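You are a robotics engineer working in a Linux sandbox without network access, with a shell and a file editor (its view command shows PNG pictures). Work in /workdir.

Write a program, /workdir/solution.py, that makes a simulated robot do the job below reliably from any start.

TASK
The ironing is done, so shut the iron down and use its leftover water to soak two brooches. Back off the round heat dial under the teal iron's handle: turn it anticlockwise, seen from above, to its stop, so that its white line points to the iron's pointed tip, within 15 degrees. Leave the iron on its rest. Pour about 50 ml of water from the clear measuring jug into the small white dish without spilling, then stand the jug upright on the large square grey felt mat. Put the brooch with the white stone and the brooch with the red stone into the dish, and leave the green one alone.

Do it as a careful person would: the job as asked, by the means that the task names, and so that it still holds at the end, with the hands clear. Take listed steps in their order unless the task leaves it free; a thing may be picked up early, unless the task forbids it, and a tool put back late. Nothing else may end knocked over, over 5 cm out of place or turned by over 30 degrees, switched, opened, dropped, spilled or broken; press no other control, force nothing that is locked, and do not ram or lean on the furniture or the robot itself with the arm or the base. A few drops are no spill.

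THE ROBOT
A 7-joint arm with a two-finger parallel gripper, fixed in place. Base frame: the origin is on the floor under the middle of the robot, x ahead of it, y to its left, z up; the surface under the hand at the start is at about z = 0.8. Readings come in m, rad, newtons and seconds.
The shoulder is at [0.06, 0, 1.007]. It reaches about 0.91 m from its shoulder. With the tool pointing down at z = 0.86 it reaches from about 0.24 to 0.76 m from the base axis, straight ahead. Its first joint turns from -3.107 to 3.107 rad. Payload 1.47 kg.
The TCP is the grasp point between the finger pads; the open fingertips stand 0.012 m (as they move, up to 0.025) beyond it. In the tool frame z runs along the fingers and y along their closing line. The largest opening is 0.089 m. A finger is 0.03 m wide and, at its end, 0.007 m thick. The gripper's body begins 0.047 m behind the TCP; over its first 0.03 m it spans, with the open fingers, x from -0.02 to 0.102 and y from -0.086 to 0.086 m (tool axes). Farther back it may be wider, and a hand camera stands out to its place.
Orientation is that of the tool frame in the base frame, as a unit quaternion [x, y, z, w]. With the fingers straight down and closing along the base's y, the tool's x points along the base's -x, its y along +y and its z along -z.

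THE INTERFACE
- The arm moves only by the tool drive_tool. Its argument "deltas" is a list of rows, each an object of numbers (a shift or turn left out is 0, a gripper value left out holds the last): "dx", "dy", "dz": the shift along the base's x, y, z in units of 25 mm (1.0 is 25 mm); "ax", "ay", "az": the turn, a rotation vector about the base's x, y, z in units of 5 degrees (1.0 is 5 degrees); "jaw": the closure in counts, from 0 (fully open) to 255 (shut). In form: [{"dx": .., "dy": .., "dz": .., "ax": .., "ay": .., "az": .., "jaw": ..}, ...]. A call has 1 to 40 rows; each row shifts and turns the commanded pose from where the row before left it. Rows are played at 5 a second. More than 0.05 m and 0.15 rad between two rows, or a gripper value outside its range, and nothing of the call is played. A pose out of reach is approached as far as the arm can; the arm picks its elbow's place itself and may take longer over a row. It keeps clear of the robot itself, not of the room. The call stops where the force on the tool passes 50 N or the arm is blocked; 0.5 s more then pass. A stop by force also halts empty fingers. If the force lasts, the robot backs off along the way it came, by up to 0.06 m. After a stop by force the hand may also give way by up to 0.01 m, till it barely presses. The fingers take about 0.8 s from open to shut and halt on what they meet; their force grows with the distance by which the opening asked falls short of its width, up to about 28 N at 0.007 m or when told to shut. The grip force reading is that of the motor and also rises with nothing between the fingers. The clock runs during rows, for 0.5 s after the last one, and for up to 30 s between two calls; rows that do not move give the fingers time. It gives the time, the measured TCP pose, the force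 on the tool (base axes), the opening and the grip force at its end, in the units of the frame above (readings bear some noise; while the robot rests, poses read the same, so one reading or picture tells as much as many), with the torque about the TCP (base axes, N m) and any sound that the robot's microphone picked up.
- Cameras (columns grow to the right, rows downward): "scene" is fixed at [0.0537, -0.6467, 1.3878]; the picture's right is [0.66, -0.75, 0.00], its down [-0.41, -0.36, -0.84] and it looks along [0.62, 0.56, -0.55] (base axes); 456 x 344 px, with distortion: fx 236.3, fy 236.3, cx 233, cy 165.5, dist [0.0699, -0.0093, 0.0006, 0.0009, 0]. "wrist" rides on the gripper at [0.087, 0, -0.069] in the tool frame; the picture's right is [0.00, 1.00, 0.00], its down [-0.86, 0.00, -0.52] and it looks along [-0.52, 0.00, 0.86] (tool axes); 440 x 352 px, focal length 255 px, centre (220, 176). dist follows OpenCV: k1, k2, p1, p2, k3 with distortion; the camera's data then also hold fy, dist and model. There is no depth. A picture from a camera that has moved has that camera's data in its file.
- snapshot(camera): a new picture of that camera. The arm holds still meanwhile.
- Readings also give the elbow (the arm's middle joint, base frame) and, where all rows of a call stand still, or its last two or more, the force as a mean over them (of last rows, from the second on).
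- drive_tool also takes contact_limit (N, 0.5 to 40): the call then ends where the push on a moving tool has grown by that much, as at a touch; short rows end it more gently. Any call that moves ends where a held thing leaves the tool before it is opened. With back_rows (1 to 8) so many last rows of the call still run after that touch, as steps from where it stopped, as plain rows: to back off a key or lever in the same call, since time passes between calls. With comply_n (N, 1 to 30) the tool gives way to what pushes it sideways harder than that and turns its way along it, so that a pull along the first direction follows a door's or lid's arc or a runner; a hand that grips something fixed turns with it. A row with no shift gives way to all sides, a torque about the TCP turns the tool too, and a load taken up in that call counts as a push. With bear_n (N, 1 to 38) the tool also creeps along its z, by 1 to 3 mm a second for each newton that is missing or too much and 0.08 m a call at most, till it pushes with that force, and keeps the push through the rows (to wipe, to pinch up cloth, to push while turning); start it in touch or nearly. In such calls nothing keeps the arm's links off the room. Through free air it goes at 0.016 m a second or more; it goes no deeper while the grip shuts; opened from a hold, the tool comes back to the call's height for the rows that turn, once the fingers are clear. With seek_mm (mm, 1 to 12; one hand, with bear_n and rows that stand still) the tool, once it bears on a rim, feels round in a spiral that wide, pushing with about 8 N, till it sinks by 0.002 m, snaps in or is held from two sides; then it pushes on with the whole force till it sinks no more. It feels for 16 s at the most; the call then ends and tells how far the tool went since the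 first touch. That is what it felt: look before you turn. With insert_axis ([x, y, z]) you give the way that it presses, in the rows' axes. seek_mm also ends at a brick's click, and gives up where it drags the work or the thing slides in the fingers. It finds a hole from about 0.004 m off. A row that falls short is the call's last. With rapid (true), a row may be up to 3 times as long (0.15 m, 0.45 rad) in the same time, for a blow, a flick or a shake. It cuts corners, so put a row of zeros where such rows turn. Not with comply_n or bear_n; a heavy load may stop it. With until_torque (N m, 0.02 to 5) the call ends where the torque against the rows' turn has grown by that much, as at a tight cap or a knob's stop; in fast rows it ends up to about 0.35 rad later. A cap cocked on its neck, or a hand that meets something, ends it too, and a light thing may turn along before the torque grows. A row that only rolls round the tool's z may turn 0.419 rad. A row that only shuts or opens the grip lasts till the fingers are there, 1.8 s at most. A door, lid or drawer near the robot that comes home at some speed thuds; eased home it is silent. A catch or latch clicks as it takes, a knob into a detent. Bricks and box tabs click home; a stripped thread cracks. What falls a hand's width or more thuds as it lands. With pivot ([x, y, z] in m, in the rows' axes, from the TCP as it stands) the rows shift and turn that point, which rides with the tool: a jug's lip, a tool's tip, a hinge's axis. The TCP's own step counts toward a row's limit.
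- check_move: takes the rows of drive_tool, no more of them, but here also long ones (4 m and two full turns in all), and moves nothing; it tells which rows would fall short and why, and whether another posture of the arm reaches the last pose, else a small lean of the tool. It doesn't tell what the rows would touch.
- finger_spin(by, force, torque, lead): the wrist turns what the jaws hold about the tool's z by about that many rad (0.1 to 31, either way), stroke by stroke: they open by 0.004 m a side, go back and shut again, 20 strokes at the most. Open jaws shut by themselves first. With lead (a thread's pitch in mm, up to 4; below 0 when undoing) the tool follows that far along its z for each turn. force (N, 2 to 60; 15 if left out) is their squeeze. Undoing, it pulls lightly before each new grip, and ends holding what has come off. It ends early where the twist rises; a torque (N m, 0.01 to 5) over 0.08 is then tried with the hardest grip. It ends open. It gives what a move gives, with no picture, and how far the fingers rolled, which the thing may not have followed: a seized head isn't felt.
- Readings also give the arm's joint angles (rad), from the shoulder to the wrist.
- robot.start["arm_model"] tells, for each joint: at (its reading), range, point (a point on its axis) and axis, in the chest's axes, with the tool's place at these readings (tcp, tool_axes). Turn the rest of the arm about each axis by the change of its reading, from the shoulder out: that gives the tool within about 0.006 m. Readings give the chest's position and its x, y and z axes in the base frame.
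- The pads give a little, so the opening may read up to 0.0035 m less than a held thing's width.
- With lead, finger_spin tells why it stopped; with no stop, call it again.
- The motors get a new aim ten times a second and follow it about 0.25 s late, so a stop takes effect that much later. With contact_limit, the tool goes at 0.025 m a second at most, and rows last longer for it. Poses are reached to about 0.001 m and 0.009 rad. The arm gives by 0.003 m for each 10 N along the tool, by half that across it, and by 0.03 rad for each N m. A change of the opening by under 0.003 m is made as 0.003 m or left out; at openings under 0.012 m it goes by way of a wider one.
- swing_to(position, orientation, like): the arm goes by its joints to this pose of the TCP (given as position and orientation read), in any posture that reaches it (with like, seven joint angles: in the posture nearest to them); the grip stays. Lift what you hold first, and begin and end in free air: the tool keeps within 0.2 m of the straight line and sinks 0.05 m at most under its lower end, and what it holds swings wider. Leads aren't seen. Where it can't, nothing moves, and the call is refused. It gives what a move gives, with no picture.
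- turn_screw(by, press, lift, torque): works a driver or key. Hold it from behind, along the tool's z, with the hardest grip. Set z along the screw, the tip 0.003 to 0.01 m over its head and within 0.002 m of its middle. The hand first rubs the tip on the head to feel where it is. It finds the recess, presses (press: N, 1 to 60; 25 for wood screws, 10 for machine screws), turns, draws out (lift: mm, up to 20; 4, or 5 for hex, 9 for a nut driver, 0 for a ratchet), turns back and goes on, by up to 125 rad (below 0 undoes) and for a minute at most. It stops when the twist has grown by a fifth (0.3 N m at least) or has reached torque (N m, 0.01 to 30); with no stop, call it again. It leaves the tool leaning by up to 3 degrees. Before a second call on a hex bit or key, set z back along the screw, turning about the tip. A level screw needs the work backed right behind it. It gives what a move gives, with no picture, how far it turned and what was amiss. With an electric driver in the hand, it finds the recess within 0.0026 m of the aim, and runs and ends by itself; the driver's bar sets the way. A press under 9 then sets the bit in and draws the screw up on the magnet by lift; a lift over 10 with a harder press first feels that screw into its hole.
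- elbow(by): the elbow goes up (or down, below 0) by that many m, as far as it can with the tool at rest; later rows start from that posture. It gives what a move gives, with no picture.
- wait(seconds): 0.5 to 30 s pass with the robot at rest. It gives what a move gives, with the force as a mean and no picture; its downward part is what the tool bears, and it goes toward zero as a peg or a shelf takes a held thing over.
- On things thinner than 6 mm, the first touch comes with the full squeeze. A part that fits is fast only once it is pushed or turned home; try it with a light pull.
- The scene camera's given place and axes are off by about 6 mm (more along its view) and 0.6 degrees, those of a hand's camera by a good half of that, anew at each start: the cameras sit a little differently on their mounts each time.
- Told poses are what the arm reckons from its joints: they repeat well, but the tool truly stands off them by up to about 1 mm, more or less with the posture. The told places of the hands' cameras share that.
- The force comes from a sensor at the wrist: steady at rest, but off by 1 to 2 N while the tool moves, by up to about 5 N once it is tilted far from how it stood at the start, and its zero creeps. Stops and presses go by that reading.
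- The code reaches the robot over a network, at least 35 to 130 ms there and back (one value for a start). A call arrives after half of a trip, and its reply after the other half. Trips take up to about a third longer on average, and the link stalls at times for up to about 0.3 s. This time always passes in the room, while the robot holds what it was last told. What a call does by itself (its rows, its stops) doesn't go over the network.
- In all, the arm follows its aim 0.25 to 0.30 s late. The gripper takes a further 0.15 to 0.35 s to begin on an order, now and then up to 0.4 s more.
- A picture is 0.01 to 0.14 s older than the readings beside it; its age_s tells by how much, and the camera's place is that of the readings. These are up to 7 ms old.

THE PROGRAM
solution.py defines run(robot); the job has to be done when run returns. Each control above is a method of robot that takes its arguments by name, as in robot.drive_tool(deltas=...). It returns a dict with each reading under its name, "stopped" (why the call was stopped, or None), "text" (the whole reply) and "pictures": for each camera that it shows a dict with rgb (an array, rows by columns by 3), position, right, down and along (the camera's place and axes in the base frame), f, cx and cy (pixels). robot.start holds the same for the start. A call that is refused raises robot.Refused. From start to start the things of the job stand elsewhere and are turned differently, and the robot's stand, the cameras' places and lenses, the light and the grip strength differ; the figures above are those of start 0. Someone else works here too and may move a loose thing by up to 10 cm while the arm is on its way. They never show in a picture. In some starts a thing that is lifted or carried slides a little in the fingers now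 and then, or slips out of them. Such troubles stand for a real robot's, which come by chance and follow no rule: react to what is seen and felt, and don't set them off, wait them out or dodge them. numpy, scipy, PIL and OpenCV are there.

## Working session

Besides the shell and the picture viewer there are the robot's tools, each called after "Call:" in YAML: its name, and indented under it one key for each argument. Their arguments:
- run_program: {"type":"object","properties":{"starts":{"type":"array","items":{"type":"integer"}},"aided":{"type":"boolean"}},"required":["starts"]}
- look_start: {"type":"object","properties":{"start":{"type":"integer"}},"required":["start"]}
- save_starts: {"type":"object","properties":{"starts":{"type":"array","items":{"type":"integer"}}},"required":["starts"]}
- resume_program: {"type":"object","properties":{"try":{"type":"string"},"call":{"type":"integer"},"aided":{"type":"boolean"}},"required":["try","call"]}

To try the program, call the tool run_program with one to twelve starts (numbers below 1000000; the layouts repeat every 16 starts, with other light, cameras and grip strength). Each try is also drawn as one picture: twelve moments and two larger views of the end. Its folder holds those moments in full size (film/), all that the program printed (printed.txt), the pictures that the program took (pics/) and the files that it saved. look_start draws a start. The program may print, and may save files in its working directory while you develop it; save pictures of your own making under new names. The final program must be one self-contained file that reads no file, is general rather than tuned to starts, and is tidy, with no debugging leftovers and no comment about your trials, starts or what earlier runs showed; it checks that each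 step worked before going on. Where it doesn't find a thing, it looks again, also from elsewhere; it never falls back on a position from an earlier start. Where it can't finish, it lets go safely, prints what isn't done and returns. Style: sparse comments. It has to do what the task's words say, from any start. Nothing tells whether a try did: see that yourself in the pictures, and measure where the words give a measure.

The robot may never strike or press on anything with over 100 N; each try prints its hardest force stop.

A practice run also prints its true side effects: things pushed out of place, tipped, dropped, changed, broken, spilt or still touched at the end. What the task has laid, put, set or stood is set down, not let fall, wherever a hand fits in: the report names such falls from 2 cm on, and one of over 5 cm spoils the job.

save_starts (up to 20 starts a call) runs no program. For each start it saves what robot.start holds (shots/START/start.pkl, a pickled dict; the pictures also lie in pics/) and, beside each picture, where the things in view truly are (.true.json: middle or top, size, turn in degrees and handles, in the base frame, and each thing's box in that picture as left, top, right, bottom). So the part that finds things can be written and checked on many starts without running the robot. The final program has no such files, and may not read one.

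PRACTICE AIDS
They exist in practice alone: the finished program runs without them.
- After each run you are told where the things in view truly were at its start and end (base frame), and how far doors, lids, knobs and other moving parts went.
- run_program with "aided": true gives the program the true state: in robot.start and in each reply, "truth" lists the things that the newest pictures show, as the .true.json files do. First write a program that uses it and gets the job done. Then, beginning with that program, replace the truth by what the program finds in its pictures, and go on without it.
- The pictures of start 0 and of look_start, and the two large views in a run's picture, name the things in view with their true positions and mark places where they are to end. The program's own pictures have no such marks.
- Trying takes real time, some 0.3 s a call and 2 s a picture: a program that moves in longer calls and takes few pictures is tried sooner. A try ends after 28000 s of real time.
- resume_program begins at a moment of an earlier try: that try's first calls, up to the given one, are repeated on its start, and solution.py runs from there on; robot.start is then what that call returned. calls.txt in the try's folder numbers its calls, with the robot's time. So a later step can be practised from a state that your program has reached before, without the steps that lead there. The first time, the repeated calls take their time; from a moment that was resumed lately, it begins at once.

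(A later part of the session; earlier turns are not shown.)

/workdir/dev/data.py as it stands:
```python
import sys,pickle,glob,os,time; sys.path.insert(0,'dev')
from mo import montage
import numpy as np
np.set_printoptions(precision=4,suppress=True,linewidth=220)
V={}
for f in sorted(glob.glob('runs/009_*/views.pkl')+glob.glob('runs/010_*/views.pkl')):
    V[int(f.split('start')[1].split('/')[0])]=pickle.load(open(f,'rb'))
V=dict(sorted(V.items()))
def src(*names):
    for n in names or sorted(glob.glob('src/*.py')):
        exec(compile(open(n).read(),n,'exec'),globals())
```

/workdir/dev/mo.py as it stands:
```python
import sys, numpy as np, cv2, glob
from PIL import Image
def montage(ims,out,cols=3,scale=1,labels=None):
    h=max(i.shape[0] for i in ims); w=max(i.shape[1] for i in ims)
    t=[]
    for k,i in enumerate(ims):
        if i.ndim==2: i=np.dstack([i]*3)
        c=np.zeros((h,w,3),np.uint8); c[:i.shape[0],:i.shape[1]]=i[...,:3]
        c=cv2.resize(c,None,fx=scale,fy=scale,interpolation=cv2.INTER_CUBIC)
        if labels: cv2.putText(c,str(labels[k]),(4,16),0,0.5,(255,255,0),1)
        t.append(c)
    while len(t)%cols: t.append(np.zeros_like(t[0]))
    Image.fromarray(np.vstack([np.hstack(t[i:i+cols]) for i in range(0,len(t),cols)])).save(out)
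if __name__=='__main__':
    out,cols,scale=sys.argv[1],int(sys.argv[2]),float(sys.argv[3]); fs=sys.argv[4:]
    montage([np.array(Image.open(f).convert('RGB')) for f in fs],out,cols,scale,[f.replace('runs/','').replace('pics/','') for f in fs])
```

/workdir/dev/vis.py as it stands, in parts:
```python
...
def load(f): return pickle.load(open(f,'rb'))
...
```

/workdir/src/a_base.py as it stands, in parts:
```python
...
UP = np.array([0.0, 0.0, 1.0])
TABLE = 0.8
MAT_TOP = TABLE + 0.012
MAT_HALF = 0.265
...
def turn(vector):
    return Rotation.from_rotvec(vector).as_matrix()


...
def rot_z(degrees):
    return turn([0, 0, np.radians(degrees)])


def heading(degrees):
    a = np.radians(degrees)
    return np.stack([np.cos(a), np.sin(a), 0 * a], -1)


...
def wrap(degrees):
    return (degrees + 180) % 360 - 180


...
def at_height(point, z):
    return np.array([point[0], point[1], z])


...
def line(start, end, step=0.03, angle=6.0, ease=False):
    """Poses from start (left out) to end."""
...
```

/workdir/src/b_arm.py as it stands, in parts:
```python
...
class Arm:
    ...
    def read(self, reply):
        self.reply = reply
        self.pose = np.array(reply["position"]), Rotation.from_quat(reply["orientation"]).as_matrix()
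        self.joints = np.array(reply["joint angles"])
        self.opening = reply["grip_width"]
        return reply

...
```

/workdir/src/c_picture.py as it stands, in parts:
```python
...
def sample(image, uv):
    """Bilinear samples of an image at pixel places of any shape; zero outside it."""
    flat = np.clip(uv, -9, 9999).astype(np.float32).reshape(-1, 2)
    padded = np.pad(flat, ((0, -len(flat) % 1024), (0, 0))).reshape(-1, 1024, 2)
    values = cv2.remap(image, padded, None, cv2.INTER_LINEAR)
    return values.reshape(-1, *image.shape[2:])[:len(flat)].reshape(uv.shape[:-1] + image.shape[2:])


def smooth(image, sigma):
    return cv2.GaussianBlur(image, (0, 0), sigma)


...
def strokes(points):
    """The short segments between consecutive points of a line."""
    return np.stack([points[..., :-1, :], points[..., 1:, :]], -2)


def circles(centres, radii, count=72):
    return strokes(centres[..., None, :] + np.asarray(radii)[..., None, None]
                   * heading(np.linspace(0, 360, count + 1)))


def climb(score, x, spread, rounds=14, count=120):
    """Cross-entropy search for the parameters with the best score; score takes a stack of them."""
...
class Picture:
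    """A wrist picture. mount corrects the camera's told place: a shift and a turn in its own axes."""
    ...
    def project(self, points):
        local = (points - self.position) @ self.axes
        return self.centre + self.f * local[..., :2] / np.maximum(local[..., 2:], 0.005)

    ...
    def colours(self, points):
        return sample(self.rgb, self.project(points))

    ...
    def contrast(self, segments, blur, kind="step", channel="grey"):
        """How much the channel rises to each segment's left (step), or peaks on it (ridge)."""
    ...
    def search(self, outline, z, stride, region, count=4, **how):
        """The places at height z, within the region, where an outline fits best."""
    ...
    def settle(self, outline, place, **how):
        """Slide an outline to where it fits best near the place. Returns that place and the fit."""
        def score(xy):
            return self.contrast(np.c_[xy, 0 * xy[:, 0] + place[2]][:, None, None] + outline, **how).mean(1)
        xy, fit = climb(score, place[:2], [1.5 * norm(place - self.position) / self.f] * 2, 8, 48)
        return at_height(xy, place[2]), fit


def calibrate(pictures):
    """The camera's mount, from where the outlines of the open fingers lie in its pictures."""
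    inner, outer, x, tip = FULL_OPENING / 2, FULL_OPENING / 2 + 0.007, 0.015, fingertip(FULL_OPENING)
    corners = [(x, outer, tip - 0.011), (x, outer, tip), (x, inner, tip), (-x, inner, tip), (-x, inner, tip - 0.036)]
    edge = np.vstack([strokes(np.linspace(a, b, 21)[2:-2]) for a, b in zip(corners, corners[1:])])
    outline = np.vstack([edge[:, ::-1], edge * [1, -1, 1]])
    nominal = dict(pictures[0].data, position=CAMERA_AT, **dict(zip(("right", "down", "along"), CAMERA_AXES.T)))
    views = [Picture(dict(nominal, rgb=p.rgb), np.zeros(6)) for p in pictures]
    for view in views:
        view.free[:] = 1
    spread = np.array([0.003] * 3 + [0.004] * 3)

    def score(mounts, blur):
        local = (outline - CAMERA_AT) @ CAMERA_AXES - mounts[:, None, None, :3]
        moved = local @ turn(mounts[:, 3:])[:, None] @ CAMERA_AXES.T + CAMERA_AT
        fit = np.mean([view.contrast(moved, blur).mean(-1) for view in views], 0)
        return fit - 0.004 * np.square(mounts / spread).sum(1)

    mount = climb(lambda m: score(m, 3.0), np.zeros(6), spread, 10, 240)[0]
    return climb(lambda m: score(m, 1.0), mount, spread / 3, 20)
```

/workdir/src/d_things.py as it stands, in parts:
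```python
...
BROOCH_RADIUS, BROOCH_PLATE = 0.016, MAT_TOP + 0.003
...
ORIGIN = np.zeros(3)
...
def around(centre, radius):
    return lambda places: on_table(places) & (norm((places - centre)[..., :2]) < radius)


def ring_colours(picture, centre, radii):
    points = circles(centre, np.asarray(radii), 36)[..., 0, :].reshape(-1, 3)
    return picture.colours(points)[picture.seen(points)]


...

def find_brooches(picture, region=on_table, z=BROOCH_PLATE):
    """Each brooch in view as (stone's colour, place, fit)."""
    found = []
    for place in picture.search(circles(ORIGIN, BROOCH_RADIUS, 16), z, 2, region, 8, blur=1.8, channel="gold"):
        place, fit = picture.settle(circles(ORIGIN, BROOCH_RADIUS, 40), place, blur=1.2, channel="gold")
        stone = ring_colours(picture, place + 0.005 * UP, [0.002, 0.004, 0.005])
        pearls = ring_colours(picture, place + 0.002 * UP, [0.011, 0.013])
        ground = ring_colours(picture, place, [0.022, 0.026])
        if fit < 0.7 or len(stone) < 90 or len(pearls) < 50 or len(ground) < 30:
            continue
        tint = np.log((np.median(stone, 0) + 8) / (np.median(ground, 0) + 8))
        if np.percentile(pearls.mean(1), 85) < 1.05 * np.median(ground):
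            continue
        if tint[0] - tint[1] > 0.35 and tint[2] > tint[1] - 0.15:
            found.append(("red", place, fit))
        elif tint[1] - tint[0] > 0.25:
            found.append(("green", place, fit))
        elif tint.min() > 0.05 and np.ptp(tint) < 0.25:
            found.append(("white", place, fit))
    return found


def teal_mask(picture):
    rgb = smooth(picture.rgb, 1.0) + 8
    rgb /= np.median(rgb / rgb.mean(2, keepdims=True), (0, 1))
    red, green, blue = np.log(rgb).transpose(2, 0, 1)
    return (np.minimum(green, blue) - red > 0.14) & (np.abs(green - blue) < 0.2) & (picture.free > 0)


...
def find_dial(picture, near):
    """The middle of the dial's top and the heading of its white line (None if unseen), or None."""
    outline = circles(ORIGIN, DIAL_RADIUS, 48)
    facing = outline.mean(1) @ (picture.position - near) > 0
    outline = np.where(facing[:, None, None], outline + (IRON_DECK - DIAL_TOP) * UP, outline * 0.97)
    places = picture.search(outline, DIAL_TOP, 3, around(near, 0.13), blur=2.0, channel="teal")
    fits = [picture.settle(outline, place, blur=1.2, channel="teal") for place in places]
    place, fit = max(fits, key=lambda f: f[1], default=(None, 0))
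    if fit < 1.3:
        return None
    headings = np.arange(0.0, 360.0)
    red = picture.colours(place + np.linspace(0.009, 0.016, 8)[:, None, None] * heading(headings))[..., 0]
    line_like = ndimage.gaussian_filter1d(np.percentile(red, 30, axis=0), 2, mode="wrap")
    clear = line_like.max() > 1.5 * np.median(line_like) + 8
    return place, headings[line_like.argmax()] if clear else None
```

```bash
cd /workdir && python3 - <<'E'
s=open('src/c_picture.py').read()
a=s.index("    inner, outer, x, tip = FULL"); b=s.index("    outline = np.vstack([edge[:, ::-1]")
s=s[:a]+'''    inner, outer, x, tip = 0.0455, 0.0534, 0.015, 0.012
    sides = [((x, outer, tip - 0.011), (x, outer, tip)), ((x, outer, tip), (x, inner + 0.002, tip)),
             ((x - 0.003, inner, tip - 0.0004), (0.003 - x, inner, tip - 0.0004)),
             ((-x, inner, tip - 0.003), (-x, inner, tip - 0.034))]
    edge = np.vstack([strokes(np.linspace(a, b, 17)) for a, b in sides])
'''+s[b:]
open('src/c_picture.py','w').write(s)
s=open('src/d_things.py').read()
a=s.index("def find_brooches"); b=s.index("def teal_mask")
s=s[:a]+'''def find_brooches(picture, region=on_table, z=BROOCH_PLATE):
    """Each brooch in view as (stone's colour, place, fit)."""
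    found, outline = [], circles(ORIGIN, BROOCH_RADIUS, 40)
    for place in picture.search(circles(ORIGIN, BROOCH_RADIUS, 16), z, 2, region, 8, blur=1.8, channel="gold"):
        place, fit = picture.settle(outline, place, blur=1.2, channel="gold")
        sectors = picture.contrast(place + outline, 1.2, channel="gold").reshape(8, -1).mean(1)
        stone = ring_colours(picture, place + 0.005 * UP, [0.002, 0.004, 0.005])
        pearls = ring_colours(picture, place + 0.002 * UP, [0.011, 0.013])
        ground = ring_colours(picture, place, [0.022, 0.026])
        if fit < 1.0 or np.sort(sectors)[1] < 0.3 * fit or len(stone) < 90 or len(pearls) < 50 or len(ground) < 30:
            continue
        ground = np.median(ground, 0) + 8
        tint = np.log((np.median(stone, 0) + 8) / ground)
        if np.percentile(pearls.mean(1) + 8, 85) < 1.05 * ground.mean() or np.ptp(ground) > 0.3 * ground.max():
            continue
        if tint[0] - tint[1] > 0.35 and tint[2] > tint[1] - 0.15:
            found.append(("red", place, fit))
        elif tint[1] - tint[0] > 0.25:
            found.append(("green", place, fit))
        elif tint.min() > 0.05 and np.ptp(tint) < 0.25:
            found.append(("white", place, fit))
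    return found


'''+s[b:]
s=s.replace("red = picture.colours(place + np.linspace","red = picture.colours(place + 0.001 * UP + np.linspace")
open('src/d_things.py','w').write(s)
E
python3 dev/v3.py
```

```text
1 S1:2.5 S3:2.4 E1:2.4 | S1r2.2 S1w2.0 S2r2.7 S2g2.4 S2w2.0 S3r2.1 B1r2.9 B1w2.5 B2r2.2 B3g2.6 | iron [-146.   -4.] 0 15.0 16.0 15.0 2.1
2 S1:2.9 S3:3.0 E1:2.8 | S1r2.7 S1w2.5 S2g3.0 S2w3.0 S3r2.6 B1r3.7 B1w3.3 B2r3.0 B3g3.6 | iron [-151.   -4.] 0 13.0 16.0 14.0 2.1
3 S2:2.9 S3:2.8 E1:2.9 | S1r2.6 S1w2.1 S2r2.9 S2w2.9 S2g2.6 S3r2.4 B1r3.4 B1w2.9 B2r2.7 B3g3.3 | iron [-150.   -2.] 8 15.0 15.0 15.0 2.1
4 S1:2.8 S2:2.1 S3:2.8 E1:2.7 | S1r2.1 S1w1.6 S2w2.4 S2r2.0 S2g2.2 S3r1.9 B1r2.9 B1w2.8 B2r2.4 B3g3.0 | iron [-146.   -4.] -0 12.0 14.0 14.0 2.0
5 S1:2.7 S3:2.7 E1:2.5 | S1r2.2 S1w1.5 S2r2.6 S2w2.0 S2g2.1 S3r2.0 B1r3.1 B1w2.7 B2r2.4 B3g2.8 | iron [-149.   -4.] -0 14.0 14.0 14.0 2.0
6 S1:2.6 S3:2.4 E1:2.5 | S1r2.5 S1w2.2 S2r2.9 S2w2.5 S2g2.6 S3r2.2 B1r3.4 B1w3.2 B2r2.9 B3g3.3 | iron [-149.   -3.] -0 15.0 15.0 14.0 2.1
7 S3:2.9 E1:2.9 | S1r2.7 S1w2.5 S2r3.1 S2w2.7 S2g2.9 S3r2.5 B1r3.4 B1w3.2 B2r2.8 B3g3.5 | iron [-144.   -2.] -0 17.0 18.0 16.0 2.0
8 S2:3.1 S3:2.6 E1:2.7 | S1r2.4 S1w2.1 S2r2.6 S2w2.6 S2g2.4 S3r2.2 B1r2.9 B1w2.5 B2r2.2 B3g2.9 | iron [-150.   -1.] -0 13.0 16.0 14.0 2.0
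9 S1:2.6 S3:2.7 E1:2.4 | S1r1.7 S1w1.4 S2r2.1 S2w2.0 S2g2.0 S3r1.6 B1r2.6 B1w2.4 B2r2.2 B3g2.4 | iron [-148.   -2.] 0 10.0 14.0 14.0 1.9
10 S1:2.5 S3:3.0 E1:2.8 | S1r2.6 S1w2.4 S2w2.9 S2g2.8 S3r2.4 B1r3.5 B1w3.1 B2r2.7 B3g3.3 | iron [-149.   -5.] -0 14.0 14.0 15.0 1.9
11 S1:2.1 S3:2.8 E1:2.9 | S1r2.3 S1w1.9 S2r2.8 S2w2.5 S2g2.6 S3r2.1 B1r3.3 B1w3.0 B2r2.7 B3g3.3 | iron [-149.   -1.] -0 14.0 13.0 14.0 1.9
12 S1:2.1 S3:2.8 E1:2.8 | S1r2.5 S1w2.1 S2r2.8 S2w2.5 S2g2.6 S3r2.3 B1r3.4 B1w3.3 B2r2.8 B3g3.5 | iron [-146.   -4.] 8 14.0 15.0 15.0 1.9
13 S2:3.4 S3:2.8 E1:2.8 | S1r2.5 S1w2.1 S2w2.7 S2g2.6 S3r2.3 B1r3.2 B1w3.0 B2r2.7 B3g3.3 | iron [-149.   -3.] -0 14.0 16.0 15.0 1.9
14 S1:2.7 S3:2.7 E1:2.6 | S1r2.4 S1w2.2 S2r2.8 S2g2.6 S2w2.1 S3r2.2 B1r3.1 B1w2.9 B2r2.6 B3g3.0 | iron [-148.   -3.] -0 16.0 16.0 16.0 1.8
15 S1:2.9 S3:2.8 E1:2.9 | S1r2.7 S1w2.3 S2r2.9 S2w2.6 S2g2.6 S3r2.6 B1r3.6 B1w3.3 B2r3.0 B3g3.6 | iron [-147.   -6.] 8 15.0 15.0 15.0 1.8
dialD0 15 [-0.6  0.4] [0.9 1.5]
dialD1 15 [-0.8  0.7] [0.6 1.6]
dialD2 15 [-1.   0.3] [0.8 1.1]
dishE1 15 [0.5 0.5] [0.8 0.6]
dishS1 11 [-0.6 -0.7] [2.  1.3]
dishS2 4 [-1.4  1.7] [1.5 1.2]
dishS3 15 [0.5 0.6] [1.9 1.1]
greenB3 15 [ 0.5 -0.3] [1.  1.1]
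greenS2 15 [ 0.  -0.3] [2.3 1.6]
redB1 15 [ 1.3 -0.1] [1.5 0.9]
redB2 15 [ 0.6 -0. ] [0.7 0.7]
redS1 15 [-0.9  1.5] [2.  1.7]
redS2 12 [ 2.1 -0.5] [1.5 1.8]
redS3 15 [0.7 0.3] [1.6 1.1]
whiteB1 15 [ 0.4 -0.2] [0.7 0.8]
whiteS1 15 [0.5 0. ] [2.3 1.4]
whiteS2 15 [0.8 0.7] [2.  1.6]
[-0.9 -0.8 -1.8  0.6 -0.1 -1.5] [1.3 2.2 3.3 0.8 1.  3.1]
```

```bash
cd /workdir && cat > dev/v6.py <<'E'
exec(open('dev/data.py').read()); src()
G=pickle.load(open('out/true_mount.pkl','rb'))
def jugtruth(v):
    j=v['truth']['measuring jug']; return at_height(np.array(j['centre'])-0.0155*heading(j['yaw']),0.8),j['yaw']+180
ims=[]
span=np.arange(-0.11,0.11,0.0004)
for z,keys in((0.145,('J1','J2')),(0.137,('J1','J2'))):
    acc=0
    for s,v in V.items():
        c,yaw=jugtruth(v)
        for k in keys:
            if k not in v: continue
            p=Picture(v[k]['pic'],G[s]); pts=c+np.stack(np.broadcast_arrays(span[None,:],-span[:,None],z),-1)@rot_z(yaw).T
            g=np.log(p.rgb.mean(2)+8); g=(g-smooth(g,4))*p.free
            acc=acc+np.clip(sample(g,p.project(pts)),-0.15,0.15)/29
    im=np.dstack([np.clip(128+acc*1500,0,255).astype(np.uint8)]*3)
    for i in range(-10,11):
        for j in range(-10,11): cv2.circle(im,(275+25*i,275+25*j),1 if i%5==0 and j%5==0 else 0,(255,0,0),-1)
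    ims.append(im)
montage(ims,'out/a.png',2,1.6)
# radius and height of the rim ridge per azimuth
R=np.arange(0.055,0.076,0.00025); Z=np.arange(0.132,0.152,0.0005)
PP=[(Picture(v[k]['pic'],G[s]),)+jugtruth(v) for s,v in V.items() for k in('J1','J2','J3','J4') if k in v]
for a in (0,4,8,12,16,20,25,30,35,40,50,70,90,130,170):
    acc=0
    for p,c,yaw in PP:
        for sg in(1,-1):
            g=np.log(p.rgb.mean(2)+8) if not hasattr(p,'g') else None
            if g is not None: p.g=(smooth(g,0.7)-smooth(g,2))*p.free
            pts=c+R[:,None,None]*heading(yaw+sg*a)+Z[None,:,None]*UP
            acc=acc+np.clip(sample(p.g,p.project(pts)),-0.1,0.1)
    i,j=np.unravel_index(acc.argmax(),acc.shape); print(a,round(R[i],4),round(Z[j],4),round(float(acc.max()/len(PP)/2),3))
E
python3 dev/v6.py
```

```text
0 0.07 0.1455 0.063
4 0.069 0.1465 0.06
8 0.0675 0.1465 0.059
12 0.0652 0.1465 0.062
16 0.063 0.1465 0.06
20 0.0613 0.146 0.063
25 0.0598 0.146 0.063
30 0.0588 0.146 0.066
35 0.0582 0.1465 0.062
40 0.0582 0.146 0.065
50 0.0582 0.146 0.063
70 0.0585 0.146 0.06
90 0.0588 0.1465 0.059
130 0.0592 0.1465 0.061
170 0.0595 0.1465 0.054
```

View /workdir/out/a.png

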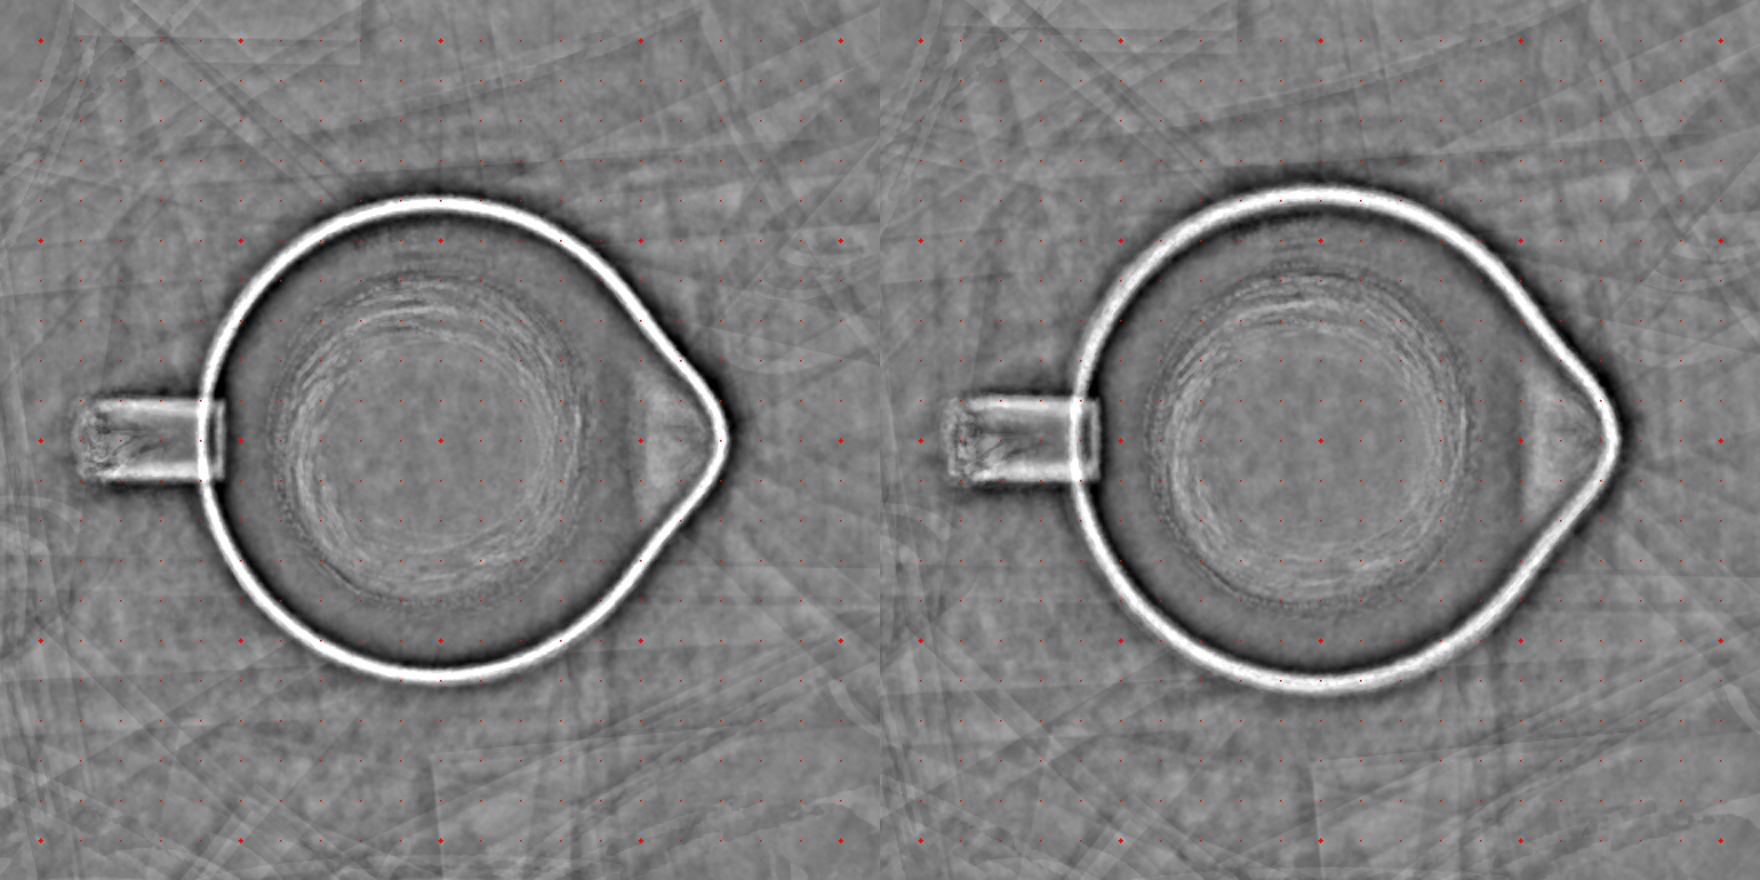

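```bash
cd /workdir && cat >> src/d_things.py <<'E'


def find_mat(picture):
    """The middle of the mat's top and its heading, or None."""
    side = strokes(np.linspace([MAT_HALF, -MAT_HALF, 0], [MAT_HALF, MAT_HALF, 0], 41))
    square = np.vstack([side @ rot_z(a).T for a in (0, 90, 180, 270)])

    def score(x, blur):
        return picture.contrast(placed(square, x, MAT_TOP), blur).mean(1)

    grey = smooth(picture.rgb.mean(2), 1.5)
    rough = smooth(np.hypot(*np.gradient(grey)) / (grey + 10), 2.5)
    plain = (rough < np.percentile(rough, 45)) & (grey > np.median(grey)) & (picture.free > 0)
    labels, count = ndimage.label(plain)
    if not count:
        return None
    uv = np.argwhere(labels == 1 + np.bincount(labels.ravel())[1:].argmax()).mean(0)[::-1]
    guess = np.r_[picture.ground(uv, MAT_TOP)[:2], 0]
    fits = []
    for yaw in (-30, 0, 30):
        x = climb(lambda x: score(x, 5.0), guess + [0, 0, yaw], [0.08, 0.08, 10], 10, 500)[0]
        fits.append(climb(lambda x: score(x, 1.5), x, [0.006, 0.006, 1], 8))
    x, fit = max(fits, key=lambda f: f[1])
    return (at_height(x, MAT_TOP), x[2]) if fit > 0.4 else None


JUG_HEIGHT, JUG_RADIUS, JUG_TAPER = 0.146, 0.0589, 0.048
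LIP = np.array([0.0707, 0.0, JUG_HEIGHT])


def rim_radius(degrees):
    return JUG_RADIUS + (LIP[0] - JUG_RADIUS) * np.exp(-np.square(wrap(degrees) / 16.8))


def jug_outline():
    """The rim and the top of the handle in the jug's frame: x to the spout, z up from its foot."""
    angles = np.r_[-40:40:2.0, 40:321:4.0]
    rim = strokes(rim_radius(angles)[:, None] * heading(angles) + JUG_HEIGHT * UP)
    bars = [strokes(np.linspace([-0.062, y, 0.138], [-0.086, y, 0.138], 7)) for y in (-0.008, 0.008)]
    return np.vstack([rim] + bars)


def placed(outline, x, z):
    """Copies of an outline for a stack of (x, y, heading)."""
    turns = turn(np.radians(x[:, 2:3]) * UP)
    return outline @ np.swapaxes(turns, 1, 2)[:, None] + np.c_[x[:, :2], 0 * x[:, 0] + z][:, None, None]


def find_jug(picture, region=on_table, z=TABLE):
    """The middle of the standing jug's foot, the heading of its spout and the fit, or None."""
    outline, fits = jug_outline(), []

    def score(x):
        return picture.contrast(placed(outline, x, z), 1.0, "ridge").mean(1)

    for place in picture.search(circles(ORIGIN, JUG_RADIUS, 48), z + JUG_HEIGHT, 1, region, blur=1.2, kind="ridge"):
        place = picture.settle(circles(ORIGIN, JUG_RADIUS), place, blur=1.0, kind="ridge")[0]
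        turns = np.array([[*place[:2], a] for a in range(0, 360, 2)])
        fits.append(climb(score, turns[score(turns).argmax()], [0.001, 0.001, 2], 8, 64))
    x, fit = max(fits, key=lambda f: f[1], default=(None, 0))
    return (at_height(x, z), x[2], fit) if fit > 0.3 else None


def inner_radius(height):
    return JUG_RADIUS - 0.001 - JUG_TAPER * (JUG_HEIGHT - height)


def water_level(pictures, foot):
    """Height of the water's surface in the standing jug."""
    levels = np.arange(0.015, 0.12, 0.0005)
    rings = circles(foot + levels[:, None] * UP, inner_radius(levels), 120)
    fit = sum(p.contrast(rings, 1.2, channel="teal").mean(1) for p in pictures)
    return levels[fit.argmax()], fit.max() / len(pictures)
E
cat > dev/v7.py <<'E'
exec(open('dev/data.py').read()); src()
M=pickle.load(open('out/mount.pkl','rb')); ER={}
def jugtruth(v):
    j=v['truth']['measuring jug']; return at_height(np.array(j['centre'])-0.0148*heading(j['yaw']),0.8),j['yaw']+180
for s,v in V.items():
    t=time.time(); c,yaw=jugtruth(v); out=[]
    P={k:Picture(v[k]['pic'],M[s]) for k in v if k not in('scene','start','truth')}
    for k in('S1','S2','J1','J2','J3','J4'):
        if k not in P: continue
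        r=find_jug(P[k],on_table if k[0]=='S' else around(c,0.13))
        if r is None: out.append(k+':--'); continue
        e=np.r_[(r[0]-c)[:2]*1e3,wrap(r[1]-yaw)]; out.append(f'{k}:{r[2]:.2f}'+('' if abs(e).max()<6 else f'!!{np.round(e)}'))
        if abs(e).max()<6: ER.setdefault(k,[]).append(e)
        if k[0]=='J': out.append('(%.4f %.1f)'%water_level([P[k]],r[0]))
    r=find_mat(P['S2']); out.append(f"mat {np.round((r[0]-v['truth']['pressing mat']['top'])[:2]*1e3)} {r[1]:.1f}" if r else 'nomat')
    print(s,' '.join(out),round(time.time()-t,1))
for k,e in sorted(ER.items()): e=np.array(e); print(k,len(e),np.round(np.median(e,0),1),np.round(e.std(0),1))
E
python3 dev/v7.py
```

```text
1 S1:1.26 S2:0.60!![  88. -854.   87.] J1:1.98 (0.0485 1.7) J2:1.64 (0.0495 1.7) J3:0.99 (0.0535 0.9) J4:2.10 (0.0500 1.7) mat [ 3. -3.] 0.1 6.1
2 S1:1.85 S2:0.73!![  36. -873. -174.] J1:2.69 (0.0325 2.3) J2:2.52 (0.0335 2.5) J3:1.81 (0.0370 1.3) J4:2.99 (0.0330 2.4) mat [-2.  0.] 0.3 5.8
3 S1:2.19 S2:0.88!![ 109. -255. -147.] J1:2.22 (0.0400 2.2) J2:2.38 (0.0415 2.3) J3:2.02 (0.0455 1.5) J4:2.43 (0.0410 2.3) mat [1. 3.] 0.1 5.4
4 S1:1.96 S2:0.67!![ -56. -841.  -40.] J1:2.28 (0.0485 2.0) J2:2.15 (0.0490 2.1) J3:1.61 (0.0535 1.4) J4:2.24 (0.0490 2.0) mat [ 3. -1.] 0.1 5.7
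5 S1:2.01 S2:0.54!![ -55. -456.  120.] J1:2.10 (0.0395 2.0) J2:2.07 (0.0405 2.1) J3:1.59 (0.0450 1.3) J4:2.28 (0.0410 2.0) mat [ 1. -0.] 0.3 5.7
6 S1:2.43 S2:0.61!![  47. -255.   54.] J1:2.15 (0.0380 2.0) J2:2.29 (0.0385 2.1) J3:2.00 (0.0430 1.3) J4:2.51 (0.0390 2.2) mat [1. 1.] 0.1 6.4
7 S1:1.20 S2:0.67!![ 138. -280.  175.] J1:2.30 (0.0405 2.1) J2:1.81 (0.0410 2.2) J3:1.22 (0.0455 1.4) J4:2.18 (0.0420 2.1) mat [5. 2.] 0.1 6.5
8 S1:0.77 S2:0.45!![ 232. -788.   42.] J1:1.83 (0.0410 1.8) J2:1.52 (0.0420 1.9) J3:1.01 (0.0455 1.1) J4:1.90 (0.0425 1.9) mat [0. 3.] 0.1 5.6
9 S1:2.12 S2:0.69!![ -94. -869. -140.] J2:1.91 (0.0430 1.5) J3:1.58 (0.0465 0.9) J4:2.04 (0.0430 1.7) mat [1. 0.] 0.1 4.8
10 S1:1.93 S2:0.69!![   7. -847.    6.] J1:2.60 (0.0350 2.2) J2:2.23 (0.0350 2.3) J3:1.54 (0.0405 1.3) J4:2.74 (0.0355 2.3) mat [2. 0.] 0.3 5.5
11 S1:2.24 S2:0.62!![  23. -783. -121.] J1:2.40 (0.0340 2.0) J2:2.37 (0.0350 2.1) J3:2.01 (0.0390 1.5) J4:2.56 (0.0340 2.2) mat [2. 5.] 0.2 5.3
12 S1:2.40 S2:0.82!![  77. -288. -156.] J1:2.56 (0.0455 2.1) J2:2.39 (0.0460 2.2) J3:1.86 (0.0505 1.5) J4:2.71 (0.0455 2.2) mat [5. 2.] 0.1 5.3
13 S1:2.43 S2:0.66!![ -54. -823.  156.] J1:2.28 (0.0340 2.1) J2:2.36 (0.0350 2.2) J3:2.01 (0.0395 1.4) J4:2.45 (0.0345 2.2) mat [0. 2.] 0.0 6.0
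14 S1:1.82 S2:0.60!![ -39. -740.  145.] J1:2.35 (0.0490 1.8) J2:2.01 (0.0495 1.8) J3:1.64 (0.0540 1.1) J4:2.22 (0.0500 1.8) mat [3. 3.] 0.2 5.9
15 S1:2.23 S2:0.91!![ 172. -249. -131.] J1:2.29 (0.0430 2.3) J2:2.42 (0.0440 2.5) J3:2.20 (0.0495 1.7) J4:2.51 (0.0440 2.4) mat [ 2. -0.] -0.0 6.4
J1 14 [-0.4  0.6 -0.1] [0.9 1.2 0.4]
J2 15 [-0.3  0.4  0. ] [0.7 1.  0.5]
J3 15 [-0.3 -0.2  0. ] [0.8 1.1 1.4]
J4 15 [0.3 0.5 0. ] [0.8 1.  0.6]
S1 15 [ 0.7  0.8 -0.2] [1.1 1.3 0.6]
```

```bash
cd /workdir && cat > dev/v8.py <<'E'
exec(open('dev/data.py').read()); src()
G=pickle.load(open('out/true_mount.pkl','rb'))
def jugtruth(v):
    j=v['truth']['measuring jug']; return at_height(np.array(j['centre'])-0.0148*heading(j['yaw']),0.8),j['yaw']+180
for s,v in V.items():
    c,yaw=jugtruth(v)
    P=[Picture(v[k]['pic'],G[s]) for k in('J1','J2','J3','J4') if k in v]
    feet=[find_jug(p,around(c,0.02))[0] for p in P]
    def score(x): return np.mean([p.contrast(circles(f+x[:,:1]*UP,x[:,1],120),1.0,channel='teal').mean(1) for p,f in zip(P,feet)],0)
    h=water_level(P[:2],feet[0])[0]
    x,f=climb(score,[h+0.003,inner_radius(h)-0.001],[0.003,0.001]); print(s,x,round(f,2),round(x[1]-inner_radius(x[0]),4))
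v=V[6]; c,yaw=jugtruth(v); ims=[]
for s,k in((6,'D0'),(7,'D0'),(15,'D0'),(8,'D0')):
    v=V[s]; c,yaw=jugtruth(v); p=Picture(v[k]['pic'],G[s])
    A=np.arange(140,10,-0.4); Z=np.arange(0.15,0,-0.0003)
    pts=c+heading(yaw+A)[None]*(inner_radius(Z)+0.002)[:,None,None]+Z[:,None,None]*UP
    im=np.clip(p.colours(pts)*1.5,0,255).astype(np.uint8)
    for z in range(0,15): cv2.line(im,(0,int((0.15-z*0.01)/0.0003)),(20 if z%5==0 else 8,int((0.15-z*0.01)/0.0003)),(255,255,0))
    ims.append(im)
montage(ims,'out/a.png',4,1.3)
E
python3 dev/v8.py
```

```text
1 [0.0571 0.0516] 1.47 -0.0021
2 [0.039  0.0518] 2.03 -0.001
3 [0.0458 0.0522] 2.0 -0.0009
4 [0.0543 0.0523] 1.8 -0.0012
5 [0.0477 0.0515] 1.78 -0.0016
6 [0.0425 0.0522] 1.85 -0.0008
7 [0.0475 0.0511] 1.98 -0.0021
8 [0.046  0.0523] 1.56 -0.0008
9 [0.0472 0.0522] 1.26 -0.0009
10 [0.0412 0.0517] 1.94 -0.0012
11 [0.0395 0.0518] 1.91 -0.0009
12 [0.0512 0.0518] 2.03 -0.0016
13 [0.0415 0.0514] 1.89 -0.0014
14 [0.0545 0.0523] 1.56 -0.0012
15 [0.05  0.052] 2.2 -0.0013
```

View /workdir/out/a.png

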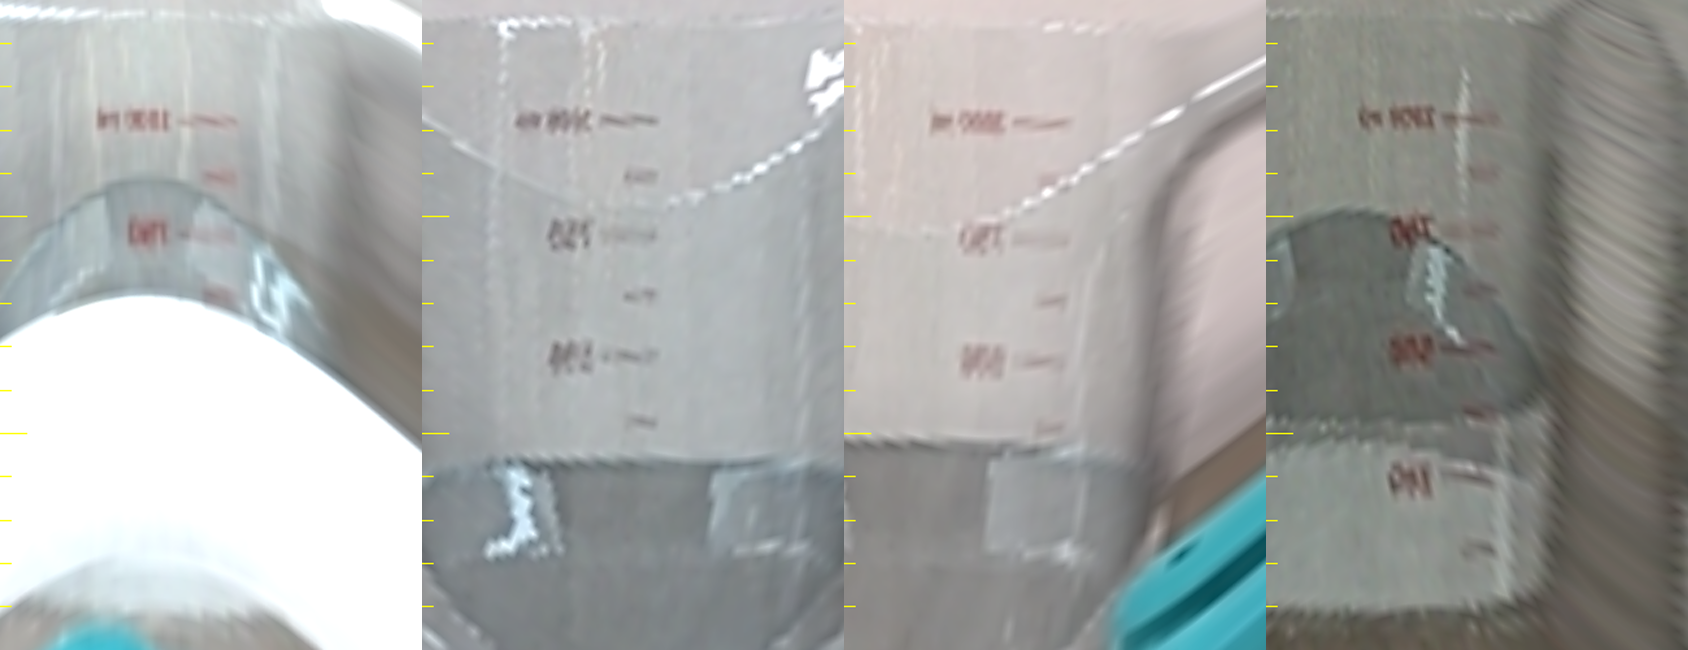

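```bash
cd /workdir && python3 - <<'E'
s=open('src/d_things.py').read()
s=s.replace("JUG_HEIGHT, JUG_RADIUS, JUG_TAPER = 0.146, 0.0589, 0.048","JUG_HEIGHT, JUG_FLOOR, JUG_RADIUS = 0.146, 0.006, 0.0589")
s=s.replace("    return JUG_RADIUS - 0.001 - JUG_TAPER * (JUG_HEIGHT - height)","    return 0.0485 + 0.068 * (height - JUG_FLOOR)")
s=s.replace("inner_radius(levels), 120)","inner_radius(levels) + 0.0005, 120)")
open('src/d_things.py','w').write(s)
E
cat > dev/v9.py <<'E'
exec(open('dev/data.py').read()); src()
def held(th,lip):
    z=np.arange(JUG_FLOOR+0.00025,JUG_HEIGHT,0.0005); r=inner_radius(z)
    u=np.clip((lip-(JUG_HEIGHT-z)/np.tan(np.radians(th)))/r,-1,1)
    return 1e6*0.0005*np.sum(r*r*(np.arccos(u)-u*np.sqrt(1-u*u)))
for th in range(50,72,2): print(th,round(held(th,0.058)),round(held(th,0.064)),round(held(th,0.0707)))
ims=[]
for run in('006','007'):
    for f in sorted(glob.glob(f'runs/{run}_start0/j_*.pkl')):
        d=pickle.load(open(f,'rb'))
        if d['pic']['rgb'].shape[0]==352 and run=='007': ims.append((f[-8:-4],d['pic']['rgb']))
montage([i for _,i in ims],'out/a.png',3,1.3,[n for n,_ in ims])
E
python3 dev/v9.py
```

```text
50 601 537 467
52 558 491 418
54 513 443 371
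56 467 397 325
58 422 352 281
60 378 308 239
62 335 267 201
64 294 228 165
66 255 191 132
68 218 157 102
70 183 125 75
```

View /workdir/out/a.png

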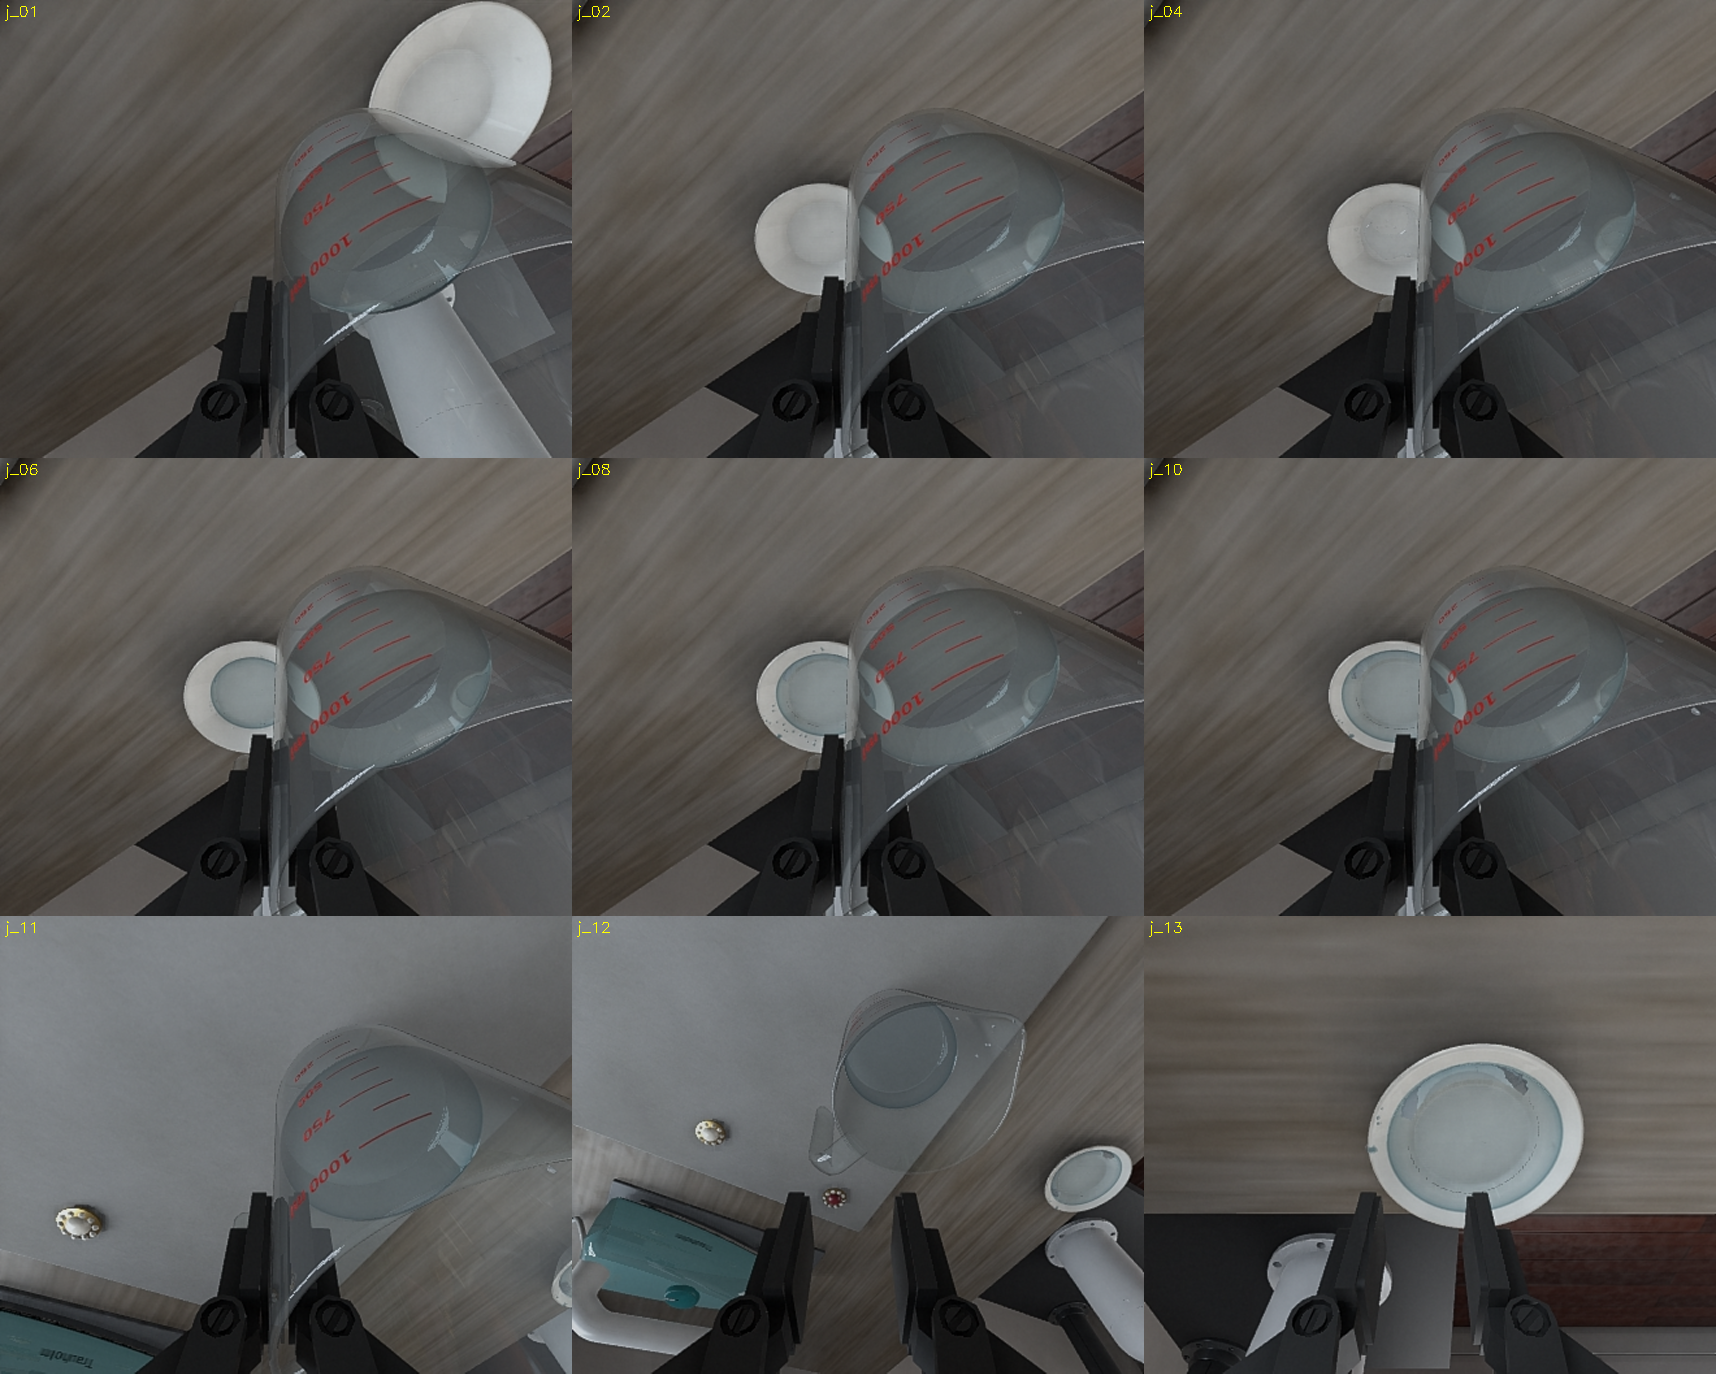

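```bash
cd /workdir && cat > dev/v10.py <<'E'
exec(open('dev/data.py').read()); src()
def L(f): return pickle.load(open(f,'rb'))
fs=sorted(glob.glob('runs/003_start0/*.pkl')); m=calibrate([Picture(L(f)['pic'],np.zeros(6)) for f in fs[:6] if L(f)['pic']['rgb'].shape[0]==352])[0]; print(m*1e3)
def vol(h):
    a,b=inner_radius(JUG_FLOOR),inner_radius(h); return 1e6*np.pi*(h-JUG_FLOOR)*(a*a+a*b+b*b)/3
c=at_height(np.array([0.613,0.455,0])-0.0148*heading(-93),0.8)
for f in fs:
    d=L(f)
    if d['pic']['rgb'].shape[0]!=352: continue
    p=Picture(d['pic'],m); r=find_jug(p,around(c,0.02))
    if r and r[2]>1: h,fit=water_level([p],r[0]); print(f,round(h,4),round(fit,1),round(vol(h)))
for run,ns in(('007',(2,4,6,8,10,13)),('006',(10,15))):
  for n in ns:
    d=L(f'runs/{run}_start0/j_{n:02d}.pkl')
    if d['pic']['rgb'].shape[0]!=352: continue
    p=Picture(d['pic'],m,0.03 if n>=13 else 0.0056)
    if n<13 and run=='007': p.free[:,212:]=0
    t=[x for x in d['truth'] if x['name']=='trinket dish']
    e,f0=p.settle(circles(ORIGIN,DISH_RADIUS),at_height(t[0]['centre'],DISH_TOP),blur=1.2)
    def score(x): return p.contrast(circles(at_height(e,0.8)+x[:,:1]*UP,x[:,1],120),1.0,channel='teal').mean(1)
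    g=np.array([(z,r) for z in np.arange(0.003,0.024,0.001) for r in np.arange(0.02,0.053,0.0005)])
    x,f=climb(score,g[score(g).argmax()],[0.001,0.0005]); print(run,n,e,round(f0,2),'z,r',x,round(f,2),end=' ')
    # level in the held jug: a circle in the world frame
    p=Picture(d['pic'],m,0.0056)
    j=[x for x in d['truth'] if x['name']=='measuring jug']
    if j and n<13:
        j=j[0]; foot=np.array(j['centre'])-0.0148*heading(j['yaw'])-0.0725*UP
        def s2(x): return p.contrast(circles(foot+x,inner_radius(x[:,2])+0.0002,160),1.0,channel='teal').mean(1)
        x,f=climb(s2,[0,0,0.055],[0.002,0.002,0.004],20); print('| jug',x,round(f,2),'below tcp',round(p.tcp[2]-foot[2]-x[2],4),round(vol(x[2])))
    else: print()
for run,n in(('007',12),('006',14)):
    d=L(f'runs/{run}_start0/j_{n:02d}.pkl'); p=Picture(d['pic'],m,0.03); r=find_jug(p,z=MAT_TOP); h,fit=water_level([p],r[0]); print(run,r,h,fit,vol(h))
E
python3 dev/v10.py
```

```text
[ 2.0489 -4.145  -1.7555  0.5321  0.5523 -0.1903]Traceback (most recent call last):
  File "/workdir/dev/v10.py", line 10, in <module>
    p=Picture(d['pic'],m); r=find_jug(p,around(c,0.02))
                             ~~~~~~~~^^^^^^^^^^^^^^^^^^
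  File "src/d_things.py", line 159, in find_jug
    for place in picture.search(circles(ORIGIN, JUG_RADIUS, 48), z + JUG_HEIGHT, 1, region, blur=1.2, kind="ridge"):
                 ~~~~~~~~~~~~~~^^^^^^^^^^^^^^^^^^^^^^^^^^^^^^^^^^^^^^^^^^^^^^^^^^^^^^^^^^^^^^^^^^^^^^^^^^^^^^^^^^^^
  File "src/c_picture.py", line 126, in search
    scores[inside] = np.concatenate([self.contrast(p[:, None, None] + outline, **how).mean(1) for p in parts])
                                     ~~~~~~~~~~~~~^^^^^^^^^^^^^^^^^^^^^^^^^^^^^^^^^^^
  File "src/c_picture.py", line 114, in contrast
    d = sample(self.layer(channel, kind, blur), (uv[..., 0, :] + uv[..., 1, :]) / 2)
  File "src/c_picture.py", line 12, in sample
    values = cv2.remap(image, padded, None, cv2.INTER_LINEAR)
cv2.error: OpenCV(4.12.0) /io/opencv/modules/imgproc/src/imgwarp.cpp:1703: error: (-215:Assertion failed) !_map1.empty() in function 'remap'
```

```bash
cd /workdir && sed -i 's/padded = np.pad(flat, ((0, -len(flat) % 1024), (0, 0)))/padded = np.pad(flat, ((0, 1024 - len(flat) % 1024), (0, 0)))/' src/c_picture.py && python3 dev/v10.py
```

```text
[ 2.0489 -4.145  -1.7555  0.5321  0.5523 -0.1903]
runs/003_start0/jug_16.pkl 0.0555 2.3 392
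runs/003_start0/jug_17.pkl 0.056 2.3 396
runs/003_start0/jug_18.pkl 0.0565 2.2 400
runs/003_start0/jug_19.pkl 0.057 1.4 404
runs/003_start0/jug_20.pkl 0.0565 1.4 400
007 2 [ 0.2688 -0.1261  0.824 ] 1.38 z,r [0.009  0.0314] 0.24 | jug [-0.0042 -0.0016  0.052 ] 1.31 below tcp 0.0706 362
007 4 [ 0.2691 -0.1263  0.824 ] 1.37 z,r [0.0032 0.0295] 0.29 | jug [-0.0032 -0.0012  0.0516] 1.3 below tcp 0.071 359
007 6 [ 0.2692 -0.1263  0.824 ] 1.37 z,r [0.0118 0.0359] 1.16 | jug [-0.0038 -0.0014  0.0509] 1.28 below tcp 0.0721 353
007 8 [ 0.2693 -0.1262  0.824 ] 1.37 z,r [0.0162 0.0411] 1.1 | jug [-0.0056 -0.0008  0.047 ] 1.23 below tcp 0.0761 321
007 10 [ 0.2692 -0.1262  0.824 ] 1.37 z,r [0.0201 0.0457] 1.08 | jug [ 0.0011 -0.0004  0.0481] 0.93 below tcp 0.075 330
007 13 [ 0.2688 -0.1252  0.824 ] 2.49 z,r [0.0206 0.0458] 2.11 
006 10 [ 0.2684 -0.1254  0.824 ] 0.0 z,r [0.0032 0.0199] 0.0 | jug [ 0.0055 -0.0086  0.0566] 0.75 below tcp 0.0676 401
006 15 [ 0.268  -0.1479  0.824 ] 2.69 z,r [0.02   0.0451] 2.16 
007 (array([ 0.5878, -0.1507,  0.812 ]), np.float64(252.36345901122849), 1.2087541597676432) 0.05050000000000003 1.3617529341458203 349.79062341483535
006 (array([ 0.5872, -0.1524,  0.812 ]), np.float64(252.4985600828073), 1.1800125478154448) 0.05050000000000003 1.4176262345406 349.79062341483535
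```

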